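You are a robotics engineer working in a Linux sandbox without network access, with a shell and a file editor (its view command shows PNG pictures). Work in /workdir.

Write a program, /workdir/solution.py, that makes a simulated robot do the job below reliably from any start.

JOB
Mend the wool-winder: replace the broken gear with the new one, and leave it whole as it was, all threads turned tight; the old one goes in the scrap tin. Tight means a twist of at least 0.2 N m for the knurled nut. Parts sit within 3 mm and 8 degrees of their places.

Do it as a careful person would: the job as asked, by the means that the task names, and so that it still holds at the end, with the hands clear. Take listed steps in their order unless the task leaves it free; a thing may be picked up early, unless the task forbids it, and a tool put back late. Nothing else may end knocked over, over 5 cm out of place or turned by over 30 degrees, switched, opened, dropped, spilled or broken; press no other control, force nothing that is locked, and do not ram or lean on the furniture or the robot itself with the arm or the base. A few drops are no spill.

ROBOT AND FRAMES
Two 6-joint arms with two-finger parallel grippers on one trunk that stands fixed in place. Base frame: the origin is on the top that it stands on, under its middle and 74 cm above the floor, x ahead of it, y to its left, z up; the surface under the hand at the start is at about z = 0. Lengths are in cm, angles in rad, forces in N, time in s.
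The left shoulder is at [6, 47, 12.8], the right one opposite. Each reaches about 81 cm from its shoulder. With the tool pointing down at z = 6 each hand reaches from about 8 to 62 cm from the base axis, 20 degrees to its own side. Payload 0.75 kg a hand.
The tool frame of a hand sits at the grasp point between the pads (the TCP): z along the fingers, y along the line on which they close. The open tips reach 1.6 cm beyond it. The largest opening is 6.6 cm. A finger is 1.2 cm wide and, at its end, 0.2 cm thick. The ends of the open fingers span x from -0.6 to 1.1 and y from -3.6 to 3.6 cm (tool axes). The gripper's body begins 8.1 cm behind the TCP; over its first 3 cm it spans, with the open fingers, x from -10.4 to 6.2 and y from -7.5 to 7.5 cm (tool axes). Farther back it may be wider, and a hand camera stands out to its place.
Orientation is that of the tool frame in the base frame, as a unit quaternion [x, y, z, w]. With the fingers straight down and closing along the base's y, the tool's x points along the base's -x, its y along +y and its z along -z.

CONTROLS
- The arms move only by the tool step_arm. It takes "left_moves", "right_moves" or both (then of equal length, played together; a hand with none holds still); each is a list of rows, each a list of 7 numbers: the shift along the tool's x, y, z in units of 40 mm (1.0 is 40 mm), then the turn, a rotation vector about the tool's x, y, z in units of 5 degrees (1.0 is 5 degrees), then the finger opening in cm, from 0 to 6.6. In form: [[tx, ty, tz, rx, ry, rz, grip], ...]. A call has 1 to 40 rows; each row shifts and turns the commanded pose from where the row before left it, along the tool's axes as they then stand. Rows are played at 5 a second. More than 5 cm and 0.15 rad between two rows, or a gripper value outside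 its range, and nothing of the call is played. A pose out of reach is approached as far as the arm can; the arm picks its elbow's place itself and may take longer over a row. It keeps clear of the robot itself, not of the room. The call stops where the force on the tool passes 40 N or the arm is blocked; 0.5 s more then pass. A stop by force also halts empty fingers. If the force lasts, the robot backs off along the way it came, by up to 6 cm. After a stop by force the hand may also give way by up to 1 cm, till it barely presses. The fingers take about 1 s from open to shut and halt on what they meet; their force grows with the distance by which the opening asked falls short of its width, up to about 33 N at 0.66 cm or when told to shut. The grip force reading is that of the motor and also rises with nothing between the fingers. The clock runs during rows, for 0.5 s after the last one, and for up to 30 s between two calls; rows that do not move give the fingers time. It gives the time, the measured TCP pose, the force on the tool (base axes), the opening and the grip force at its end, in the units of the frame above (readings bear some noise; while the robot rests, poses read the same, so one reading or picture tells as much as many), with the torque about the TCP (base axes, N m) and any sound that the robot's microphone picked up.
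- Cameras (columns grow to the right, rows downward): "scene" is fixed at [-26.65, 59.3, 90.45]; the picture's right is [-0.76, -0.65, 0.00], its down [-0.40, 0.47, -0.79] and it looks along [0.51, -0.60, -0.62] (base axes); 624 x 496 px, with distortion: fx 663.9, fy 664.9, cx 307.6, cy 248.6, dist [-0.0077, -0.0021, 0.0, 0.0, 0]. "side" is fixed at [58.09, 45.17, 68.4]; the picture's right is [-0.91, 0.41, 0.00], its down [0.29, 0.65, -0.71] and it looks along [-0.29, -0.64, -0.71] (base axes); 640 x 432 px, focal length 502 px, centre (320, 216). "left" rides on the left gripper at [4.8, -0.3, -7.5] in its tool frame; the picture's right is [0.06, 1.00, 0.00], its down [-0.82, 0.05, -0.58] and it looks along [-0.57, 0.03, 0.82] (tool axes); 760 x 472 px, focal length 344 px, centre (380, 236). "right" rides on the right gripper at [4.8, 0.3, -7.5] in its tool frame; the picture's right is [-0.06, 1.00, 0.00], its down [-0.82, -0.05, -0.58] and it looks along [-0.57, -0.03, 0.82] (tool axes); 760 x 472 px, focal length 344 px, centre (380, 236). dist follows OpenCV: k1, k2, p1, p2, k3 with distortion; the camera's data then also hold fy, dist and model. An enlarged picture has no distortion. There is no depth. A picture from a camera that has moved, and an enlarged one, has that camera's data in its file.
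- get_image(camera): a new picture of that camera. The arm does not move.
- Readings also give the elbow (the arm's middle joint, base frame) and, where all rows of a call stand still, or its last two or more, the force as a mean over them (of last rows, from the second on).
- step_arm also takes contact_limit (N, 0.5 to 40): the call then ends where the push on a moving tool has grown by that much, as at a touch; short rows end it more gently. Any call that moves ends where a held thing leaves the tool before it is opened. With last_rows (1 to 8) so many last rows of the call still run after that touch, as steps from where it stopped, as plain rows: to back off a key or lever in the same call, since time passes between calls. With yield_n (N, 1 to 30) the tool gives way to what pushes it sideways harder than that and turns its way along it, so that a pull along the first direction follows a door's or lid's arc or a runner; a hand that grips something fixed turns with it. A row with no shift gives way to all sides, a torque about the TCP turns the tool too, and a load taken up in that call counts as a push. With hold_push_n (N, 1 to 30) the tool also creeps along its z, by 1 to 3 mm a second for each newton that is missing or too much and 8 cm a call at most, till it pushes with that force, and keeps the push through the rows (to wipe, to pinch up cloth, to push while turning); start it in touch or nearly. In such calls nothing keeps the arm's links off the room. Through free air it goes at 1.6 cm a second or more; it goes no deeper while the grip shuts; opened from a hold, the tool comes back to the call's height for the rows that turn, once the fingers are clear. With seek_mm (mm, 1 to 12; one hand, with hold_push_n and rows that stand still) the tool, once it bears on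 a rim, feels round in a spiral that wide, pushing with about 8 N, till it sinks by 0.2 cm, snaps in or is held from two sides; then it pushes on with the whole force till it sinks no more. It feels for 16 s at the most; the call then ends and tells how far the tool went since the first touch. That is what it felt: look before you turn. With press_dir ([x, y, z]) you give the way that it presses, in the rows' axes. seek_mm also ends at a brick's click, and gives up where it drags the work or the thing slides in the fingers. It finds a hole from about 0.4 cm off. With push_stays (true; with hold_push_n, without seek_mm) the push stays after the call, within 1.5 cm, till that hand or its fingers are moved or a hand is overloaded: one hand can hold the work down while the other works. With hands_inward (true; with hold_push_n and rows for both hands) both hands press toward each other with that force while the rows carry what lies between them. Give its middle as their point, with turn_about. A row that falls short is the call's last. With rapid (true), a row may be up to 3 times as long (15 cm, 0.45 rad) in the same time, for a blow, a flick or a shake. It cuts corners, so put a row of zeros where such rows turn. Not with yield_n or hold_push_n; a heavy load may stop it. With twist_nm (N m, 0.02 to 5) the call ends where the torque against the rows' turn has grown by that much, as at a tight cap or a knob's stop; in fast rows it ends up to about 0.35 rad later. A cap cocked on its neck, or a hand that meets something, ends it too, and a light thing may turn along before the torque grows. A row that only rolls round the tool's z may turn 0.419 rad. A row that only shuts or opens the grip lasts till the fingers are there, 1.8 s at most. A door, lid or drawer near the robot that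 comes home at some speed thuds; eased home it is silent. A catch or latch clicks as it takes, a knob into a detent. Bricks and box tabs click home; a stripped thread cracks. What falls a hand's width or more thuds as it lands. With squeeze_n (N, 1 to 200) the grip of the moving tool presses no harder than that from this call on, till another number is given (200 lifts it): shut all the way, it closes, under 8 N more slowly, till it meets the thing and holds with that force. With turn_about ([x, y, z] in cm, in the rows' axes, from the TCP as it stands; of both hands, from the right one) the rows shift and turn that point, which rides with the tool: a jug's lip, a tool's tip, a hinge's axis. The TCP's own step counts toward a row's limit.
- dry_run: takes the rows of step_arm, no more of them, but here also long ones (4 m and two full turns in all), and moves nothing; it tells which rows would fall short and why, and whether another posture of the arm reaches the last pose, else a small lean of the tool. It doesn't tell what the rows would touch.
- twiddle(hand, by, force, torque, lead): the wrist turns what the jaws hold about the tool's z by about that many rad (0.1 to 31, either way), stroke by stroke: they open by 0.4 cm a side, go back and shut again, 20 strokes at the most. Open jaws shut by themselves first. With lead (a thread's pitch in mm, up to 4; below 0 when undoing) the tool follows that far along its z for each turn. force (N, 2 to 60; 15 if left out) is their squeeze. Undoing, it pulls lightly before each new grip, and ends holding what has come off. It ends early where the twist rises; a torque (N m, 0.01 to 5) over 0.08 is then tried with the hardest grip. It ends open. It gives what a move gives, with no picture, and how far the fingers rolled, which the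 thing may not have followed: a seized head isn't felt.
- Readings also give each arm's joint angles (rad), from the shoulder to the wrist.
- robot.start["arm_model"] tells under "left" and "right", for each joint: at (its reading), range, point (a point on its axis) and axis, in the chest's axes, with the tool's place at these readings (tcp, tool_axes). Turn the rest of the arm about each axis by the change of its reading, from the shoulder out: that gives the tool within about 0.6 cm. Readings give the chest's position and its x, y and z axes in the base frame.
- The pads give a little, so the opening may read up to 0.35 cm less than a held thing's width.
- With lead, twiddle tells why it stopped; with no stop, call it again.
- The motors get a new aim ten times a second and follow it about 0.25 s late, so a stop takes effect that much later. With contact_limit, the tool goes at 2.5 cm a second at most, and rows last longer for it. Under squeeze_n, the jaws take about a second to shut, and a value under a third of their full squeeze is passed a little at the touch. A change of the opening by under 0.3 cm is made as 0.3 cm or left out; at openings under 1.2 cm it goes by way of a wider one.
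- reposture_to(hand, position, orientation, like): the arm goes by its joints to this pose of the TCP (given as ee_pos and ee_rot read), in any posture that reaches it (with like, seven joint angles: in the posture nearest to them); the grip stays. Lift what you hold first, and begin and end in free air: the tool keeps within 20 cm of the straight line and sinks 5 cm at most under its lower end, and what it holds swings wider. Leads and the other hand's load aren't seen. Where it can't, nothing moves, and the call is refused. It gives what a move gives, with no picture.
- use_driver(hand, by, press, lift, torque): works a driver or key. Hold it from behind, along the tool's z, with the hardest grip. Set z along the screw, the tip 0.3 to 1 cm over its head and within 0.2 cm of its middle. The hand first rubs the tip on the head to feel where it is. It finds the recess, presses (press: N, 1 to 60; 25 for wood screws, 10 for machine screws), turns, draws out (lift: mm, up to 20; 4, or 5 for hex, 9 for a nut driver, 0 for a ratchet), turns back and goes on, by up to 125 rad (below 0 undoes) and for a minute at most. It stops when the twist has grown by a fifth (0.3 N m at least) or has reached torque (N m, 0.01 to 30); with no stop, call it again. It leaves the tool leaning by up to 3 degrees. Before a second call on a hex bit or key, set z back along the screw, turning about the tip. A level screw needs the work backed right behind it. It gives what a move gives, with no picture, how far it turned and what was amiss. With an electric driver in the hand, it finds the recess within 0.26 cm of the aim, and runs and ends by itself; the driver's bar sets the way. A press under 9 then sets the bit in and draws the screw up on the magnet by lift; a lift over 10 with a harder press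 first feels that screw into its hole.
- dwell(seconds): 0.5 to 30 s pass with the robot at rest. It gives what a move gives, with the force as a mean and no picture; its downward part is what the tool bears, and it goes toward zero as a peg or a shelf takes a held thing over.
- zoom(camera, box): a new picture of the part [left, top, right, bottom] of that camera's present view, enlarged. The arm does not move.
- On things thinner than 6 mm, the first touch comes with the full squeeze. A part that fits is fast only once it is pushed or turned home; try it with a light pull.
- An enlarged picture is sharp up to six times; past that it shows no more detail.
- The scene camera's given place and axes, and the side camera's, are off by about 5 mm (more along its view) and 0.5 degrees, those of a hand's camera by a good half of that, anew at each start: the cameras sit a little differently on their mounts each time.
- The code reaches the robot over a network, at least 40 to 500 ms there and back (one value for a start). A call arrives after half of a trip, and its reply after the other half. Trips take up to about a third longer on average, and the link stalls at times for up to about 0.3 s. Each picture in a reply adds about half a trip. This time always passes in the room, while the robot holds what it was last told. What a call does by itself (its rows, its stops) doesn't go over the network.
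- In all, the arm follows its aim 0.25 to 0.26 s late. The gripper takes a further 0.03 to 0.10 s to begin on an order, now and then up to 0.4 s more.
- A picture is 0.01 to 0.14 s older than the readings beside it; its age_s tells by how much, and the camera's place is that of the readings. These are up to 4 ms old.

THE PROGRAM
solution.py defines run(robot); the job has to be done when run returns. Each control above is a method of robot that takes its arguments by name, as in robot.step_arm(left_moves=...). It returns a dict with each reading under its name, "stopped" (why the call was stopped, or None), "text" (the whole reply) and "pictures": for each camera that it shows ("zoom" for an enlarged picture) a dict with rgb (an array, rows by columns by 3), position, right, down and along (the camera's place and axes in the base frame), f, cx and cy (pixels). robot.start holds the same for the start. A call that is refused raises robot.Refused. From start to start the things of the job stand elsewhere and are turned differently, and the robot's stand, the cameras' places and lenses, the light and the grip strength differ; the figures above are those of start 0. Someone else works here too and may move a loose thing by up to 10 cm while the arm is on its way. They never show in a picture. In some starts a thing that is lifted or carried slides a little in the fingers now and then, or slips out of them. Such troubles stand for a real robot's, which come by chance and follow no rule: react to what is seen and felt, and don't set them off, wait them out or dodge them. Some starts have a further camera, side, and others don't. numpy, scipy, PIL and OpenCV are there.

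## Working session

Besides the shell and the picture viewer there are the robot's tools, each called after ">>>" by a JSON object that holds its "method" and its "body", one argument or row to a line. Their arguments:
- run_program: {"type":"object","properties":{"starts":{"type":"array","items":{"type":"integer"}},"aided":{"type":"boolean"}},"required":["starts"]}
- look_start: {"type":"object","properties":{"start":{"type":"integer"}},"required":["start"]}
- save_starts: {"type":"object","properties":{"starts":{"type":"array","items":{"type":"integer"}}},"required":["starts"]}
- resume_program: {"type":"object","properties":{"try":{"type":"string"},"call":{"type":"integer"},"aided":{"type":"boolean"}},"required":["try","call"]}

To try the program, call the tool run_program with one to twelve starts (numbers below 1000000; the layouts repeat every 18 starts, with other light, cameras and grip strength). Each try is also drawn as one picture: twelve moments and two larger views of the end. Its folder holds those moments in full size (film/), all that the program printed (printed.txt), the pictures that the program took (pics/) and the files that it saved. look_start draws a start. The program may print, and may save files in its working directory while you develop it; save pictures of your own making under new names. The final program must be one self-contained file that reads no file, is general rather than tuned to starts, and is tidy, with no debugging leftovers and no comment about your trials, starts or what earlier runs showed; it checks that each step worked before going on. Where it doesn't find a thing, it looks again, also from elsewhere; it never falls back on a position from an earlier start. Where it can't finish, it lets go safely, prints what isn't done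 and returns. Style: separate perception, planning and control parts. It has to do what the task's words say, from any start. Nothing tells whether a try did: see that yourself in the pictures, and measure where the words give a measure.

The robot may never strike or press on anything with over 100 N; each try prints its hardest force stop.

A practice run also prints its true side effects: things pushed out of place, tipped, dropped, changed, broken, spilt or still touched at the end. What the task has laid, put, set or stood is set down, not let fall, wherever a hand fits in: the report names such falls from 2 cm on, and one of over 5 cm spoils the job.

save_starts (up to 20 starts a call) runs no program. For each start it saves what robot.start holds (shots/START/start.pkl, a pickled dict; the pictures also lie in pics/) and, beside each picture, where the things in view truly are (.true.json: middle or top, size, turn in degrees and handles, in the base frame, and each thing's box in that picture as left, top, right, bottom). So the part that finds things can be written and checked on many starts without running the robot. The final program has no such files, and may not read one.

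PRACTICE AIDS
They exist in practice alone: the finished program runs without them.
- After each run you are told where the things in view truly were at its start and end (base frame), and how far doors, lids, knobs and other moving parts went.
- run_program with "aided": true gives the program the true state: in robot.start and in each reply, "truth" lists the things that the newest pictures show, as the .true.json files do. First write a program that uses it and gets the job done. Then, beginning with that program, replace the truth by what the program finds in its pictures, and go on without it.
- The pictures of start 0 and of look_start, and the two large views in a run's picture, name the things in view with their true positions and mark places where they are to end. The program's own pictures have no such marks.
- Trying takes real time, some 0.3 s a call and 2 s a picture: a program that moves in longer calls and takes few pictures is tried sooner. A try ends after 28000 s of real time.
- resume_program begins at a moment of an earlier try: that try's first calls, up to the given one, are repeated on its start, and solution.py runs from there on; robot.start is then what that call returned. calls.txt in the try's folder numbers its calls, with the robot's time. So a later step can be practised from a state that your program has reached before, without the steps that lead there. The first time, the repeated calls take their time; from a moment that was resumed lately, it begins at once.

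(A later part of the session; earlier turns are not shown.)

>>> {"method": "run_program", "body": {
  "starts": [202,203,204,205,206,207,208,209,210,211,212,213]
}}

```text
start 202: the program ran to its end; ended at 1523 s after 1446 calls; force stops 0; side effects: none; picture: runs/044_start202/film.png
truly, at the start (base frame, cm): winder base middle [29.0, -11.8, 3.5], turned -99.0 degrees; large gear middle [30.1, -4.8, 5.3], turned -99.0 degrees; small gear middle [28.5, -15.0, 5.3], turned -99.0 degrees; new gear middle [28.7, -30.8, 1.5], turned -91.0 degrees; bridge plate middle [29.0, -11.9, 4.6], turned -99.0 degrees; yarn guide middle [27.2, -24.0, 7.3], turned -99.0 degrees; winding cone middle [28.5, -15.0, 11.2], turned -99.0 degrees; knurled nut middle [30.8, 0.0, 5.6], turned -99.0 degrees; knurled nut middle [27.8, -19.8, 5.6], turned -99.0 degrees; push-on crank middle [30.4, -2.8, 8.5], turned -99.0 degrees; push-on turntable middle [28.5, -15.0, 8.7], turned -99.0 degrees; broken gear middle [29.3, -10.8, 3.3], turned -87.0 degrees; scrap tin top [47.0, 13.9, 1.3], turned -91.0 degrees; scrap tin middle [47.0, 13.9, 2.3], turned -91.0 degrees; winder board middle [46.1, -8.6, 1.7], turned -91.0 degrees; winder leaflet middle [62.0, -8.9, 14.2], turned -91.0 degrees
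truly, at the end (base frame, cm): winder base middle [28.9, -11.9, 3.5], turned -98.0 degrees; large gear middle [30.0, -4.9, 5.3], turned -97.0 degrees; small gear middle [28.5, -15.0, 5.3], turned -95.0 degrees; new gear middle [29.1, -10.8, 3.3], turned -43.0 degrees; bridge plate middle [29.0, -11.9, 4.6], turned -98.0 degrees; yarn guide middle [27.2, -24.1, 7.3], turned -106.0 degrees; winding cone middle [28.5, -15.1, 11.2], turned -83.0 degrees; knurled nut middle [30.6, 0.0, 5.6], turned -31.0 degrees; knurled nut middle [27.8, -19.9, 5.6], turned -28.0 degrees; push-on crank middle [30.2, -2.9, 8.5], turned -98.0 degrees; push-on turntable middle [28.5, -15.0, 8.7], turned 112.0 degrees; broken gear middle [47.1, 13.9, 1.9], turned -69.0 degrees; scrap tin top [47.1, 13.9, 1.3], turned -91.0 degrees; small t-shirt middle [31.1, 43.9, 3.2], its own corners (two of the hem, then the upper outer ends) [[23.2, 43.5, 0.1], [30.4, 44.3, 0.1], [36.0, 34.1, 0.1], [25.6, 51.6, 0.1]], the middle of its top edge [39.5, 41.7, 0.5], 20% lying open; salon towel middle [29.1, -62.4, 3.1], its own corners [[23.9, -51.5, 0.3], [31.6, -63.4, 0.3], [25.6, -72.9, 0.3], [33.1, -54.4, 1.2]], 18% lying open; folded t-shirt middle [59.9, 50.5, 3.7], turned -89.0 degrees
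Trouble: a thing has been moved.
The crank's nut is tight, at 0.36 N m.
The guide's nut is tight, at 0.38 N m.
Trouble: the cone is not to be seen on its seat.
The winder is mended.

start 203: the program ran to its end; ended at 1264 s after 1174 calls; force stops 0; side effects: none; picture: runs/044_start203/film.png
truly, at the start (base frame, cm): winder base middle [34.0, -12.8, 3.5], turned -74.0 degrees; large gear middle [32.0, -6.0, 5.3], turned -74.0 degrees; small gear middle [34.9, -15.9, 5.3], turned -74.0 degrees; new gear middle [19.9, -17.4, 1.3], turned 121.0 degrees; bridge plate middle [34.1, -12.9, 4.6], turned -74.0 degrees; yarn guide middle [37.5, -24.6, 7.3], turned -74.0 degrees; winding cone middle [34.9, -15.9, 11.2], turned -74.0 degrees; knurled nut middle [30.6, -1.3, 5.6], turned -74.0 degrees; knurled nut middle [36.3, -20.6, 5.6], turned -74.0 degrees; push-on crank middle [31.5, -4.1, 8.5], turned -74.0 degrees; push-on turntable middle [34.9, -15.9, 8.7], turned -74.0 degrees; broken gear middle [33.8, -11.8, 3.3], turned -62.0 degrees; scrap tin top [47.3, 12.5, 1.3], turned -90.0 degrees; scrap tin middle [47.3, 12.5, 2.3], turned -90.0 degrees; winder board middle [46.8, -10.0, 1.7], turned -90.0 degrees; winder leaflet middle [62.7, -10.0, 14.2], turned -90.0 degrees
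truly, at the end (base frame, cm): winder base middle [33.7, -12.8, 3.5], turned -74.0 degrees; large gear middle [31.8, -6.0, 5.3], turned -73.0 degrees; small gear middle [34.6, -15.9, 5.3], turned -74.0 degrees; new gear middle [33.5, -11.8, 3.3], turned 116.0 degrees; bridge plate middle [33.8, -12.9, 4.6], turned -74.0 degrees; yarn guide middle [37.1, -24.6, 7.3], turned -76.0 degrees; winding cone middle [34.6, -15.9, 11.2], turned -73.0 degrees; knurled nut middle [30.4, -1.2, 5.6], turned -20.0 degrees; knurled nut middle [35.9, -20.6, 5.6], turned -16.0 degrees; push-on crank middle [31.3, -4.1, 8.5], turned -74.0 degrees; push-on turntable middle [34.6, -15.9, 8.7], turned 76.0 degrees; broken gear middle [47.7, 12.6, 1.9], turned -46.0 degrees; scrap tin top [47.5, 12.7, 1.3], turned -90.0 degrees; small t-shirt middle [31.1, 43.9, 3.2], its own corners (two of the hem, then the upper outer ends) [[23.2, 43.5, 0.1], [30.4, 44.3, 0.1], [36.0, 34.1, 0.1], [25.6, 51.6, 0.1]], the middle of its top edge [39.5, 41.7, 0.5], 20% lying open; salon towel middle [29.1, -62.4, 3.1], its own corners [[23.9, -51.5, 0.3], [31.6, -63.4, 0.3], [25.6, -72.9, 0.3], [33.1, -54.4, 1.2]], 18% lying open; folded t-shirt middle [59.9, 50.5, 3.7], turned -89.0 degrees
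The crank's nut is tight, at 0.32 N m.
The guide's nut is tight, at 0.34 N m.
Trouble: the hand does not come to rest where it should.
Trouble: a thing has been moved.
The winder is mended.

start 204: the program ran to its end; ended at 1281 s after 1089 calls; force stops 0; side effects: none; picture: runs/044_start204/film.png
truly, at the start (base frame, cm): winder base middle [29.8, -4.1, 3.5], turned -96.0 degrees; large gear middle [30.6, 3.0, 5.3], turned -96.0 degrees; small gear middle [29.4, -7.2, 5.3], turned -96.0 degrees; new gear middle [31.5, -29.9, 1.5], turned -39.0 degrees; bridge plate middle [29.8, -4.2, 4.6], turned -96.0 degrees; yarn guide middle [28.4, -16.3, 7.3], turned -96.0 degrees; winding cone middle [29.4, -7.2, 11.2], turned -96.0 degrees; knurled nut middle [31.1, 7.9, 5.6], turned -96.0 degrees; knurled nut middle [28.9, -12.1, 5.6], turned -96.0 degrees; push-on crank middle [30.8, 5.0, 8.5], turned -96.0 degrees; push-on turntable middle [29.4, -7.2, 8.7], turned -96.0 degrees; broken gear middle [30.0, -3.0, 3.3], turned -85.0 degrees; scrap tin top [47.5, 5.6, 1.3], turned -91.0 degrees; winder board middle [46.5, -16.9, 1.7], turned -91.0 degrees; winder leaflet middle [62.4, -17.2, 14.2], turned -91.0 degrees; scrap tin middle [47.5, 5.6, 2.3], turned -91.0 degrees
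truly, at the end (base frame, cm): winder base middle [29.6, -3.9, 3.5], turned -96.0 degrees; large gear middle [30.3, 3.1, 5.3], turned -96.0 degrees; small gear middle [29.3, -7.1, 5.3], turned -96.0 degrees; new gear middle [29.7, -2.9, 3.3], turned -15.0 degrees; bridge plate middle [29.6, -4.0, 4.6], turned -96.0 degrees; yarn guide middle [28.4, -16.1, 7.3], turned -100.0 degrees; winding cone middle [29.4, -7.1, 11.2], turned -82.0 degrees; knurled nut middle [30.7, 8.0, 5.6], turned -19.0 degrees; knurled nut middle [28.8, -12.0, 5.6], turned -41.0 degrees; push-on crank middle [30.5, 5.1, 8.5], turned -96.0 degrees; push-on turntable middle [29.3, -7.1, 8.7], turned 84.0 degrees; broken gear middle [47.8, 5.8, 1.9], turned -24.0 degrees; scrap tin top [47.7, 5.9, 1.3], turned -91.0 degrees; small t-shirt middle [31.1, 33.9, 3.2], its own corners (two of the hem, then the upper outer ends) [[23.2, 33.5, 0.1], [30.4, 34.3, 0.1], [36.0, 24.1, 0.1], [25.6, 41.6, 0.1]], the middle of its top edge [39.5, 31.7, 0.5], 20% lying open; folded t-shirt middle [59.9, 40.5, 3.7], turned -89.0 degrees; winder board middle [46.5, -16.8, 1.7], turned -91.0 degrees
The crank's nut is tight, at 0.35 N m.
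The guide's nut is tight, at 0.34 N m.
The winder is mended.

start 205: the program ran to its end; ended at 1248 s after 1076 calls; force stops 0; side effects: none; picture: runs/044_start205/film.png
truly, at the start (base frame, cm): winder base middle [30.5, -12.4, 3.5], turned -94.0 degrees; large gear middle [31.0, -5.3, 5.3], turned -94.0 degrees; small gear middle [30.2, -15.5, 5.3], turned -94.0 degrees; new gear middle [42.4, -16.2, 1.5], turned -3.0 degrees; bridge plate middle [30.5, -12.5, 4.6], turned -94.0 degrees; yarn guide middle [29.5, -24.6, 7.3], turned -94.0 degrees; winding cone middle [30.2, -15.5, 11.2], turned -94.0 degrees; knurled nut middle [31.4, -0.4, 5.6], turned -94.0 degrees; knurled nut middle [29.9, -20.4, 5.6], turned -94.0 degrees; push-on crank middle [31.2, -3.3, 8.5], turned -94.0 degrees; push-on turntable middle [30.2, -15.5, 8.7], turned -94.0 degrees; broken gear middle [30.6, -11.3, 3.3], turned -83.0 degrees; scrap tin top [47.1, 10.1, 1.3], turned -91.0 degrees; small t-shirt middle [31.1, 38.9, 3.2], its own corners (two of the hem, then the upper outer ends) [[23.2, 38.5, 0.1], [30.4, 39.3, 0.1], [36.0, 29.1, 0.1], [25.6, 46.6, 0.1]], the middle of its top edge [39.5, 36.7, 0.5], 20% lying open; folded t-shirt middle [59.9, 45.5, 3.7], turned -89.0 degrees; folded t-shirt middle [59.8, 44.7, 1.6], turned -91.0 degrees
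truly, at the end (base frame, cm): winder base middle [30.3, -12.2, 3.5], turned -94.0 degrees; large gear middle [30.8, -5.1, 5.3], turned -95.0 degrees; small gear middle [30.0, -15.4, 5.3], turned -94.0 degrees; new gear middle [30.3, -11.2, 3.3], turned 6.0 degrees; bridge plate middle [30.2, -12.4, 4.6], turned -94.0 degrees; yarn guide middle [29.4, -24.5, 7.3], turned -79.0 degrees; winding cone middle [30.1, -15.4, 11.2], turned -80.0 degrees; knurled nut middle [31.1, -0.2, 5.6], turned -27.0 degrees; knurled nut middle [29.7, -20.3, 5.6], turned -8.0 degrees; push-on crank middle [30.9, -3.1, 8.5], turned -95.0 degrees; push-on turntable middle [30.0, -15.4, 8.7], turned 56.0 degrees; broken gear middle [46.9, 10.2, 1.9], turned -68.0 degrees; scrap tin top [47.2, 10.1, 1.3], turned -91.0 degrees; small t-shirt middle [31.1, 38.9, 3.2], its own corners (two of the hem, then the upper outer ends) [[23.2, 38.5, 0.1], [30.4, 39.3, 0.1], [36.0, 29.1, 0.1], [25.6, 46.6, 0.1]], the middle of its top edge [39.5, 36.7, 0.5], 20% lying open; salon towel middle [29.1, -67.4, 3.1], its own corners [[24.0, -56.5, 0.3], [31.6, -68.4, 0.3], [25.6, -77.9, 0.3], [33.1, -59.4, 1.2]], 18% lying open; folded t-shirt middle [59.9, 45.5, 3.7], turned -89.0 degrees
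Trouble: a thing has been moved.
The crank's nut is tight, at 0.34 N m.
The guide's nut is tight, at 0.35 N m.
The winder is mended.

start 206: the program ran to its end; ended at 1232 s after 1083 calls; force stops 0; side effects: none; picture: runs/044_start206/film.png
truly, at the start (base frame, cm): winder base middle [29.7, 0.6, 3.5], turned -94.0 degrees; large gear middle [30.3, 7.7, 5.3], turned -94.0 degrees; small gear middle [29.5, -2.5, 5.3], turned -94.0 degrees; new gear middle [30.2, -23.1, 1.5], turned -163.0 degrees; bridge plate middle [29.7, 0.5, 4.6], turned -94.0 degrees; yarn guide middle [28.8, -11.6, 7.3], turned -94.0 degrees; winding cone middle [29.5, -2.5, 11.2], turned -94.0 degrees; knurled nut middle [30.6, 12.6, 5.6], turned -94.0 degrees; knurled nut middle [29.1, -7.4, 5.6], turned -94.0 degrees; push-on crank middle [30.4, 9.7, 8.5], turned -94.0 degrees; push-on turntable middle [29.5, -2.5, 8.7], turned -94.0 degrees; broken gear middle [29.9, 1.7, 3.3], turned -83.0 degrees; scrap tin top [47.1, 7.8, 1.3], turned -90.0 degrees; winder board middle [46.7, -14.7, 1.7], turned -90.0 degrees; scrap tin middle [47.1, 7.8, 2.3], turned -90.0 degrees; winder leaflet middle [62.6, -14.6, 14.2], turned -90.0 degrees
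truly, at the end (base frame, cm): winder base middle [29.0, 0.4, 3.5], turned -95.0 degrees; large gear middle [29.7, 7.5, 5.3], turned -95.0 degrees; small gear middle [28.7, -2.8, 5.3], turned -93.0 degrees; new gear middle [29.1, 1.5, 3.3], turned -107.0 degrees; bridge plate middle [29.0, 0.3, 4.6], turned -95.0 degrees; yarn guide middle [27.9, -11.9, 7.3], turned -95.0 degrees; winding cone middle [28.7, -2.8, 11.2], turned -82.0 degrees; knurled nut middle [30.1, 12.4, 5.6], turned -45.0 degrees; knurled nut middle [28.3, -7.6, 5.6], turned -44.0 degrees; push-on crank middle [29.8, 9.5, 8.5], turned -95.0 degrees; push-on turntable middle [28.7, -2.8, 8.7], turned 86.0 degrees; broken gear middle [47.1, 7.8, 1.9], turned -22.0 degrees; scrap tin top [47.2, 7.8, 1.3], turned -90.0 degrees; small t-shirt middle [31.1, 38.9, 3.2], its own corners (two of the hem, then the upper outer ends) [[23.2, 38.5, 0.1], [30.4, 39.3, 0.1], [36.0, 29.1, 0.1], [25.6, 46.6, 0.1]], the middle of its top edge [39.5, 36.7, 0.5], 20% lying open; salon towel middle [29.1, -67.4, 3.1], its own corners [[23.9, -56.5, 0.3], [31.6, -68.4, 0.3], [25.6, -77.9, 0.3], [33.1, -59.4, 1.2]], 18% lying open; folded t-shirt middle [59.9, 45.5, 3.7], turned -89.0 degrees
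The crank's nut is tight, at 0.38 N m.
The guide's nut is tight, at 0.37 N m.
The winder is mended.

start 207: the program ran to its end; ended at 1571 s after 1012 calls; force stops 0; side effects: none; picture: runs/044_start207/film.png
truly, at the start (base frame, cm): winder base middle [29.4, -2.3, 3.5], turned -79.0 degrees; large gear middle [28.1, 4.7, 5.3], turned -79.0 degrees; small gear middle [30.0, -5.4, 5.3], turned -79.0 degrees; new gear middle [26.5, -22.9, 1.5], turned 27.0 degrees; bridge plate middle [29.4, -2.4, 4.6], turned -79.0 degrees; yarn guide middle [31.7, -14.4, 7.3], turned -79.0 degrees; winding cone middle [30.0, -5.4, 11.2], turned -79.0 degrees; knurled nut middle [27.2, 9.5, 5.6], turned -79.0 degrees; knurled nut middle [30.9, -10.3, 5.6], turned -79.0 degrees; push-on crank middle [27.7, 6.6, 8.5], turned -79.0 degrees; push-on turntable middle [30.0, -5.4, 8.7], turned -79.0 degrees; broken gear middle [29.3, -1.2, 3.3], turned -68.0 degrees; scrap tin top [46.3, 15.2, 1.3], turned -93.0 degrees; winder board middle [44.7, -7.2, 1.7], turned -93.0 degrees; scrap tin middle [46.3, 15.2, 2.3], turned -93.0 degrees; winder leaflet middle [60.6, -8.0, 14.2], turned -93.0 degrees
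truly, at the end (base frame, cm): winder base middle [29.3, -2.5, 3.5], turned -81.0 degrees; large gear middle [28.1, 4.5, 5.3], turned -81.0 degrees; small gear middle [29.8, -5.6, 5.3], turned -85.0 degrees; new gear middle [29.1, -1.4, 3.3], turned 68.0 degrees; bridge plate middle [29.3, -2.6, 4.6], turned -81.0 degrees; yarn guide middle [31.3, -14.6, 7.3], turned -79.0 degrees; winding cone middle [29.7, -5.6, 11.2], turned -74.0 degrees; knurled nut middle [27.3, 9.4, 5.6], turned -28.0 degrees; knurled nut middle [30.6, -10.5, 5.6], turned -71.0 degrees; push-on crank middle [27.8, 6.5, 8.5], turned -81.0 degrees; push-on turntable middle [29.8, -5.6, 8.7], turned 102.0 degrees; broken gear middle [46.4, 15.2, 1.9], turned -26.0 degrees; scrap tin top [46.3, 15.2, 1.3], turned -93.0 degrees; small t-shirt middle [31.1, 43.9, 3.2], its own corners (two of the hem, then the upper outer ends) [[23.2, 43.5, 0.1], [30.4, 44.3, 0.1], [36.0, 34.1, 0.1], [25.6, 51.6, 0.1]], the middle of its top edge [39.5, 41.7, 0.5], 20% lying open; salon towel middle [29.1, -62.4, 3.1], its own corners [[23.9, -51.5, 0.3], [31.6, -63.4, 0.3], [25.6, -72.9, 0.3], [33.1, -54.4, 1.2]], 18% lying open; scrap tin middle [46.3, 15.2, 2.3], turned -93.0 degrees
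The crank's nut is tight, at 0.34 N m.
The guide's nut is tight, at 0.36 N m.
The winder is mended.

start 208: the program ran to its end; ended at 1223 s after 1056 calls; force stops 0; side effects: none; picture: runs/044_start208/film.png
truly, at the start (base frame, cm): winder base middle [30.3, -0.5, 3.5], turned -95.0 degrees; large gear middle [30.9, 6.6, 5.3], turned -95.0 degrees; small gear middle [30.0, -3.6, 5.3], turned -95.0 degrees; new gear middle [33.2, -25.3, 1.5], turned 43.0 degrees; bridge plate middle [30.3, -0.6, 4.6], turned -95.0 degrees; yarn guide middle [29.2, -12.7, 7.3], turned -95.0 degrees; winding cone middle [30.0, -3.6, 11.2], turned -95.0 degrees; knurled nut middle [31.4, 11.5, 5.6], turned -95.0 degrees; knurled nut middle [29.6, -8.5, 5.6], turned -95.0 degrees; push-on crank middle [31.1, 8.6, 8.5], turned -95.0 degrees; push-on turntable middle [30.0, -3.6, 8.7], turned -95.0 degrees; broken gear middle [30.5, 0.6, 3.3], turned -84.0 degrees; scrap tin top [47.3, 7.5, 1.3], turned -90.0 degrees; scrap tin middle [47.3, 7.5, 2.3], turned -90.0 degrees; winder board middle [46.8, -15.0, 1.7], turned -90.0 degrees; winder leaflet middle [62.7, -15.0, 14.2], turned -90.0 degrees
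truly, at the end (base frame, cm): winder base middle [30.1, -0.7, 3.5], turned -95.0 degrees; large gear middle [30.8, 6.4, 5.3], turned -95.0 degrees; new gear middle [30.2, 0.3, 3.3], turned 74.0 degrees; bridge plate middle [30.2, -0.8, 4.6], turned -95.0 degrees; winding cone middle [29.9, -3.9, 11.2], turned -81.0 degrees; knurled nut middle [31.2, 11.2, 5.6], turned -25.0 degrees; push-on crank middle [30.9, 8.3, 8.5], turned -95.0 degrees; push-on turntable middle [29.9, -3.9, 8.7], turned 86.0 degrees; broken gear middle [47.8, 7.1, 1.9], turned -45.0 degrees; scrap tin top [47.3, 7.5, 1.3], turned -90.0 degrees; small t-shirt middle [31.1, 38.9, 3.2], its own corners (two of the hem, then the upper outer ends) [[23.2, 38.5, 0.1], [30.4, 39.3, 0.1], [36.0, 29.1, 0.1], [25.6, 46.6, 0.1]], the middle of its top edge [39.5, 36.7, 0.5], 20% lying open; salon towel middle [29.1, -67.4, 3.1], its own corners [[23.9, -56.5, 0.3], [31.6, -68.4, 0.3], [25.6, -77.9, 0.3], [33.1, -59.4, 1.2]], 18% lying open; folded t-shirt middle [59.9, 45.5, 3.7], turned -89.0 degrees; folded t-shirt middle [59.8, 44.6, 1.6], turned -91.0 degrees; winder board middle [46.8, -15.0, 1.7], turned -90.0 degrees; shirt board middle [59.8, 45.0, 0.3], turned -90.0 degrees
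Trouble: stopped in row 5 (right hand): the held thing left the tool; the commanded pose is now the measured one.
The crank's nut is tight, at 0.35 N m.
The guide's nut is tight, at 0.35 N m.
The winder is mended.

start 209: the program ran to its end; ended at 1555 s after 1037 calls; force stops 0; side effects: none; picture: runs/044_start209/film.png
truly, at the start (base frame, cm): winder base middle [26.2, -6.7, 3.5], turned -88.0 degrees; large gear middle [26.0, 0.4, 5.3], turned -88.0 degrees; small gear middle [26.3, -9.8, 5.3], turned -88.0 degrees; new gear middle [37.4, -11.0, 1.5], turned -167.0 degrees; bridge plate middle [26.2, -6.8, 4.6], turned -88.0 degrees; yarn guide middle [26.5, -19.0, 7.3], turned -88.0 degrees; winding cone middle [26.3, -9.8, 11.2], turned -88.0 degrees; knurled nut middle [25.8, 5.3, 5.6], turned -88.0 degrees; knurled nut middle [26.4, -14.8, 5.6], turned -88.0 degrees; push-on crank middle [25.9, 2.4, 8.5], turned -88.0 degrees; push-on turntable middle [26.3, -9.8, 8.7], turned -88.0 degrees; broken gear middle [26.2, -5.6, 3.3], turned -77.0 degrees; scrap tin top [45.3, 17.7, 1.3], turned -90.0 degrees; scrap tin middle [45.3, 17.7, 2.3], turned -90.0 degrees; winder board middle [44.9, -4.8, 1.7], turned -90.0 degrees; winder leaflet middle [60.8, -4.7, 14.2], turned -90.0 degrees
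truly, at the end (base frame, cm): winder base middle [25.7, -6.7, 3.5], turned -90.0 degrees; large gear middle [25.7, 0.4, 5.3], turned -90.0 degrees; small gear middle [25.8, -9.8, 5.3], turned -91.0 degrees; new gear middle [25.7, -5.6, 3.3], turned -124.0 degrees; bridge plate middle [25.7, -6.8, 4.6], turned -89.0 degrees; yarn guide middle [25.8, -19.0, 7.3], turned -88.0 degrees; winding cone middle [25.8, -9.9, 11.2], turned -88.0 degrees; knurled nut middle [25.6, 5.3, 5.6], turned -38.0 degrees; knurled nut middle [25.7, -14.8, 5.6], turned -36.0 degrees; push-on crank middle [25.6, 2.4, 8.5], turned -89.0 degrees; push-on turntable middle [25.8, -9.8, 8.7], turned 105.0 degrees; broken gear middle [45.6, 17.5, 1.9], turned -23.0 degrees; scrap tin top [45.3, 17.7, 1.3], turned -90.0 degrees; small t-shirt middle [31.1, 43.9, 3.2], its own corners (two of the hem, then the upper outer ends) [[23.2, 43.5, 0.1], [30.4, 44.3, 0.1], [36.0, 34.1, 0.1], [25.6, 51.6, 0.1]], the middle of its top edge [39.5, 41.7, 0.5], 20% lying open; salon towel middle [29.1, -62.4, 3.1], its own corners [[23.9, -51.5, 0.3], [31.6, -63.4, 0.3], [25.6, -72.9, 0.3], [33.1, -54.4, 1.2]], 18% lying open; scrap tin middle [45.3, 17.7, 2.3], turned -90.0 degrees
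The crank's nut is tight, at 0.33 N m.
The guide's nut is tight, at 0.32 N m.
The winder is mended.

start 210: the program ran to its end; ended at 1158 s after 1020 calls; force stops 0; side effects: none; picture: runs/044_start210/film.png
truly, at the start (base frame, cm): winder base middle [29.9, -3.2, 3.5], turned -84.0 degrees; large gear middle [29.2, 3.9, 5.3], turned -84.0 degrees; small gear middle [30.2, -6.4, 5.3], turned -84.0 degrees; new gear middle [37.4, -24.5, 1.5], turned 130.0 degrees; bridge plate middle [29.9, -3.3, 4.6], turned -84.0 degrees; yarn guide middle [31.1, -15.4, 7.3], turned -84.0 degrees; winding cone middle [30.2, -6.4, 11.2], turned -84.0 degrees; knurled nut middle [28.8, 8.8, 5.6], turned -84.0 degrees; knurled nut middle [30.7, -11.3, 5.6], turned -84.0 degrees; push-on crank middle [29.0, 5.9, 8.5], turned -84.0 degrees; push-on turntable middle [30.2, -6.4, 8.7], turned -84.0 degrees; broken gear middle [29.9, -2.1, 3.3], turned -73.0 degrees; scrap tin top [45.1, 18.8, 1.3], turned -88.0 degrees; scrap tin middle [45.1, 18.8, 2.3], turned -88.0 degrees; winder board middle [45.3, -3.7, 1.7], turned -88.0 degrees; winder leaflet middle [61.2, -3.2, 14.2], turned -88.0 degrees
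truly, at the end (base frame, cm): winder base middle [29.8, -3.2, 3.5], turned -85.0 degrees; large gear middle [29.2, 3.9, 5.3], turned -83.0 degrees; small gear middle [30.1, -6.4, 5.3], turned -86.0 degrees; new gear middle [29.8, -2.2, 3.3], turned 174.0 degrees; bridge plate middle [29.9, -3.2, 4.6], turned -84.0 degrees; yarn guide middle [31.0, -15.4, 7.3], turned -85.0 degrees; winding cone middle [30.2, -6.4, 11.2], turned -84.0 degrees; knurled nut middle [28.7, 8.7, 5.6], turned -28.0 degrees; knurled nut middle [30.6, -11.3, 5.6], turned -13.0 degrees; push-on crank middle [29.0, 5.8, 8.5], turned -85.0 degrees; push-on turntable middle [30.1, -6.4, 8.7], turned 97.0 degrees; broken gear middle [45.3, 18.6, 1.9], turned -43.0 degrees; scrap tin top [45.1, 18.8, 1.3], turned -88.0 degrees; small t-shirt middle [31.1, 48.9, 3.2], its own corners (two of the hem, then the upper outer ends) [[23.2, 48.5, 0.1], [30.4, 49.3, 0.1], [36.0, 39.1, 0.1], [25.6, 56.6, 0.1]], the middle of its top edge [39.5, 46.7, 0.5], 20% lying open; salon towel middle [29.1, -57.4, 3.1], its own corners [[23.9, -46.5, 0.3], [31.6, -58.4, 0.3], [25.6, -67.9, 0.3], [33.1, -49.4, 1.2]], 18% lying open; scrap tin middle [45.1, 18.8, 2.3], turned -88.0 degrees
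The crank's nut is tight, at 0.38 N m.
The guide's nut is tight, at 0.36 N m.
The winder is mended.

start 211: the program ran to its end; ended at 1349 s after 1087 calls; force stops 0; side effects: none; picture: runs/044_start211/film.png
truly, at the start (base frame, cm): winder base middle [29.4, -1.2, 3.5], turned -79.0 degrees; large gear middle [28.1, 5.7, 5.3], turned -79.0 degrees; small gear middle [30.0, -4.4, 5.3], turned -79.0 degrees; new gear middle [38.2, -22.1, 1.5], turned 1.0 degrees; bridge plate middle [29.4, -1.3, 4.6], turned -79.0 degrees; yarn guide middle [31.7, -13.3, 7.3], turned -79.0 degrees; winding cone middle [30.0, -4.4, 11.2], turned -79.0 degrees; knurled nut middle [27.2, 10.6, 5.6], turned -79.0 degrees; knurled nut middle [30.9, -9.2, 5.6], turned -79.0 degrees; push-on crank middle [27.7, 7.7, 8.5], turned -79.0 degrees; push-on turntable middle [30.0, -4.4, 8.7], turned -79.0 degrees; broken gear middle [29.3, -0.2, 3.3], turned -68.0 degrees; scrap tin top [44.7, 18.3, 1.3], turned -88.0 degrees; scrap tin middle [44.7, 18.3, 2.3], turned -88.0 degrees; winder board middle [44.9, -4.2, 1.7], turned -88.0 degrees; winder leaflet middle [60.8, -3.7, 14.2], turned -88.0 degrees
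truly, at the end (base frame, cm): winder base middle [29.0, -1.1, 3.5], turned -79.0 degrees; large gear middle [27.6, 5.9, 5.3], turned -79.0 degrees; small gear middle [29.6, -4.2, 5.3], turned -79.0 degrees; new gear middle [28.8, -0.1, 3.3], turned 44.0 degrees; bridge plate middle [29.0, -1.2, 4.6], turned -79.0 degrees; yarn guide middle [31.4, -13.2, 7.3], turned -78.0 degrees; winding cone middle [29.5, -4.2, 11.2], turned -79.0 degrees; knurled nut middle [26.8, 10.7, 5.6], turned -27.0 degrees; knurled nut middle [30.5, -9.0, 5.6], turned -28.0 degrees; push-on crank middle [27.3, 7.8, 8.5], turned -79.0 degrees; push-on turntable middle [29.6, -4.2, 8.7], turned -85.0 degrees; broken gear middle [45.0, 18.3, 1.9], turned -21.0 degrees; scrap tin top [44.8, 18.3, 1.3], turned -88.0 degrees; small t-shirt middle [31.1, 48.9, 3.2], its own corners (two of the hem, then the upper outer ends) [[23.2, 48.5, 0.1], [30.4, 49.3, 0.1], [36.0, 39.1, 0.1], [25.6, 56.6, 0.1]], the middle of its top edge [39.5, 46.7, 0.5], 20% lying open; salon towel middle [29.1, -57.4, 3.1], its own corners [[23.9, -46.5, 0.3], [31.6, -58.4, 0.3], [25.6, -67.9, 0.3], [33.1, -49.4, 1.2]], 18% lying open; scrap tin middle [44.8, 18.3, 2.3], turned -88.0 degrees
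Trouble: a thing has been moved.
The crank's nut is tight, at 0.38 N m.
The guide's nut is tight, at 0.28 N m.
The winder is mended.

start 212: the program ran to its end; ended at 1290 s after 1104 calls; force stops 0; side effects: none; picture: runs/044_start212/film.png
truly, at the start (base frame, cm): winder base middle [31.6, -3.2, 3.5], turned -93.0 degrees; large gear middle [31.9, 3.9, 5.3], turned -93.0 degrees; small gear middle [31.4, -6.4, 5.3], turned -93.0 degrees; new gear middle [24.8, -36.0, 1.5], turned 6.0 degrees; bridge plate middle [31.6, -3.3, 4.6], turned -93.0 degrees; yarn guide middle [31.0, -15.5, 7.3], turned -93.0 degrees; winding cone middle [31.4, -6.4, 11.2], turned -93.0 degrees; knurled nut middle [32.2, 8.8, 5.6], turned -93.0 degrees; knurled nut middle [31.2, -11.3, 5.6], turned -93.0 degrees; push-on crank middle [32.0, 5.9, 8.5], turned -93.0 degrees; push-on turntable middle [31.4, -6.4, 8.7], turned -93.0 degrees; broken gear middle [31.7, -2.1, 3.3], turned -81.0 degrees; scrap tin top [46.6, 7.9, 1.3], turned -91.0 degrees; winder board middle [45.9, -14.6, 1.7], turned -91.0 degrees; winder leaflet middle [61.8, -14.7, 14.2], turned -91.0 degrees; scrap tin middle [46.6, 7.9, 2.3], turned -91.0 degrees
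truly, at the end (base frame, cm): winder base middle [30.1, -3.0, 3.5], turned -88.0 degrees; large gear middle [29.9, 4.1, 5.3], turned -88.0 degrees; small gear middle [30.3, -6.2, 5.3], turned -89.0 degrees; new gear middle [30.1, -1.9, 3.3], turned 58.0 degrees; bridge plate middle [30.2, -3.2, 4.6], turned -88.0 degrees; yarn guide middle [30.5, -15.4, 7.3], turned -96.0 degrees; winding cone middle [30.3, -6.2, 11.2], turned -70.0 degrees; knurled nut middle [29.8, 9.0, 5.6], turned -21.0 degrees; knurled nut middle [30.4, -11.1, 5.6], turned -25.0 degrees; push-on crank middle [29.9, 6.1, 8.5], turned -89.0 degrees; push-on turntable middle [30.3, -6.2, 8.7], turned 92.0 degrees; broken gear middle [46.7, 7.9, 1.9], turned -45.0 degrees; scrap tin top [46.6, 7.9, 1.3], turned -91.0 degrees; small t-shirt middle [31.1, 38.9, 3.2], its own corners (two of the hem, then the upper outer ends) [[23.2, 38.5, 0.1], [30.4, 39.3, 0.1], [36.0, 29.1, 0.1], [25.6, 46.6, 0.1]], the middle of its top edge [39.5, 36.7, 0.5], 20% lying open; salon towel middle [29.1, -67.4, 3.1], its own corners [[23.9, -56.5, 0.3], [31.6, -68.4, 0.3], [25.6, -77.9, 0.3], [33.1, -59.4, 1.2]], 18% lying open; folded t-shirt middle [59.9, 45.5, 3.7], turned -89.0 degrees
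Trouble: the crank's nut is no longer between the fingers.
Trouble: the crank's nut is still on its thread.
The crank's nut is tight, at 0.40 N m.
The guide's nut is tight, at 0.34 N m.
Trouble: stopped in row 7 (right hand): the held thing left the tool; the commanded pose is now the measured one.
The winder is mended.

start 213: the program ran to its end; ended at 1509 s after 1057 calls; force stops 0; side effects: none; picture: runs/044_start213/film.png
truly, at the start (base frame, cm): winder base middle [23.1, 0.0, 3.5], turned -92.0 degrees; large gear middle [23.3, 7.1, 5.3], turned -92.0 degrees; small gear middle [23.0, -3.2, 5.3], turned -92.0 degrees; new gear middle [36.5, 2.0, 1.5], turned -175.0 degrees; bridge plate middle [23.1, -0.1, 4.6], turned -92.0 degrees; yarn guide middle [22.7, -12.3, 7.3], turned -92.0 degrees; winding cone middle [23.0, -3.2, 11.2], turned -92.0 degrees; knurled nut middle [23.5, 11.9, 5.6], turned -92.0 degrees; knurled nut middle [22.8, -8.1, 5.6], turned -92.0 degrees; push-on crank middle [23.4, 9.1, 8.5], turned -92.0 degrees; push-on turntable middle [23.0, -3.2, 8.7], turned -92.0 degrees; broken gear middle [23.2, 1.0, 3.3], turned -81.0 degrees; scrap tin top [42.2, 24.8, 1.3], turned -90.0 degrees; scrap tin middle [42.2, 24.8, 2.3], turned -90.0 degrees; winder board middle [41.8, 2.3, 1.7], turned -90.0 degrees; winder leaflet middle [57.7, 2.4, 14.2], turned -90.0 degrees
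truly, at the end (base frame, cm): winder base middle [23.0, 0.2, 3.5], turned -91.0 degrees; large gear middle [23.2, 7.3, 5.3], turned -92.0 degrees; small gear middle [22.9, -3.0, 5.3], turned -91.0 degrees; new gear middle [23.0, 1.3, 3.3], turned 146.0 degrees; bridge plate middle [23.1, 0.2, 4.6], turned -91.0 degrees; yarn guide middle [22.7, -12.1, 7.3], turned -93.0 degrees; winding cone middle [22.9, -3.0, 11.2], turned -92.0 degrees; knurled nut middle [23.3, 12.2, 5.6], turned -73.0 degrees; knurled nut middle [22.8, -7.9, 5.6], turned -97.0 degrees; push-on crank middle [23.2, 9.3, 8.5], turned -91.0 degrees; push-on turntable middle [22.9, -3.0, 8.7], turned -93.0 degrees; broken gear middle [42.5, 25.0, 1.9], turned -22.0 degrees; scrap tin top [42.5, 25.1, 1.3], turned -90.0 degrees; small t-shirt middle [31.1, 53.9, 3.2], its own corners (two of the hem, then the upper outer ends) [[23.2, 53.5, 0.1], [30.4, 54.3, 0.1], [36.0, 44.1, 0.1], [25.6, 61.6, 0.1]], the middle of its top edge [39.5, 51.7, 0.5], 20% lying open; salon towel middle [29.1, -52.4, 3.1], its own corners [[23.9, -41.5, 0.3], [31.6, -53.4, 0.3], [25.6, -62.9, 0.3], [33.1, -44.4, 1.2]], 18% lying open; scrap tin middle [42.5, 25.1, 2.3], turned -90.0 degrees
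Trouble: the crank has been moved.
Trouble: the crank has been moved.
Trouble: the turntable has been moved.
The crank's nut is tight, at 0.36 N m.
The guide's nut is tight, at 0.36 N m.
Trouble: the turntable has been moved.
The winder is mended.
```

```bash
cd /workdir && ls runs | tail -30 && ls runs/044_start208 && ls runs/044_start208/film
```

```text
038_start107
038_start108
038_start109
038_start110
038_start111
039_start112
039_start113
039_start114
039_start115
039_start116
039_start117
040_start104
040_start114
041_start114
042_start0
042_start1
043_start200
043_start201
044_start202
044_start203
044_start204
044_start205
044_start206
044_start207
044_start208
044_start209
044_start210
044_start211
044_start212
044_start213
calls.txt
film
film.png
pics
printed.txt
solution.py
00_0s.png
01_71s.png
02_109s.png
03_218s.png
04_380s.png
05_534s.png
06_601s.png
07_745s.png
08_910s.png
09_1089s.png
10_1136s.png
11_1223s.png
```

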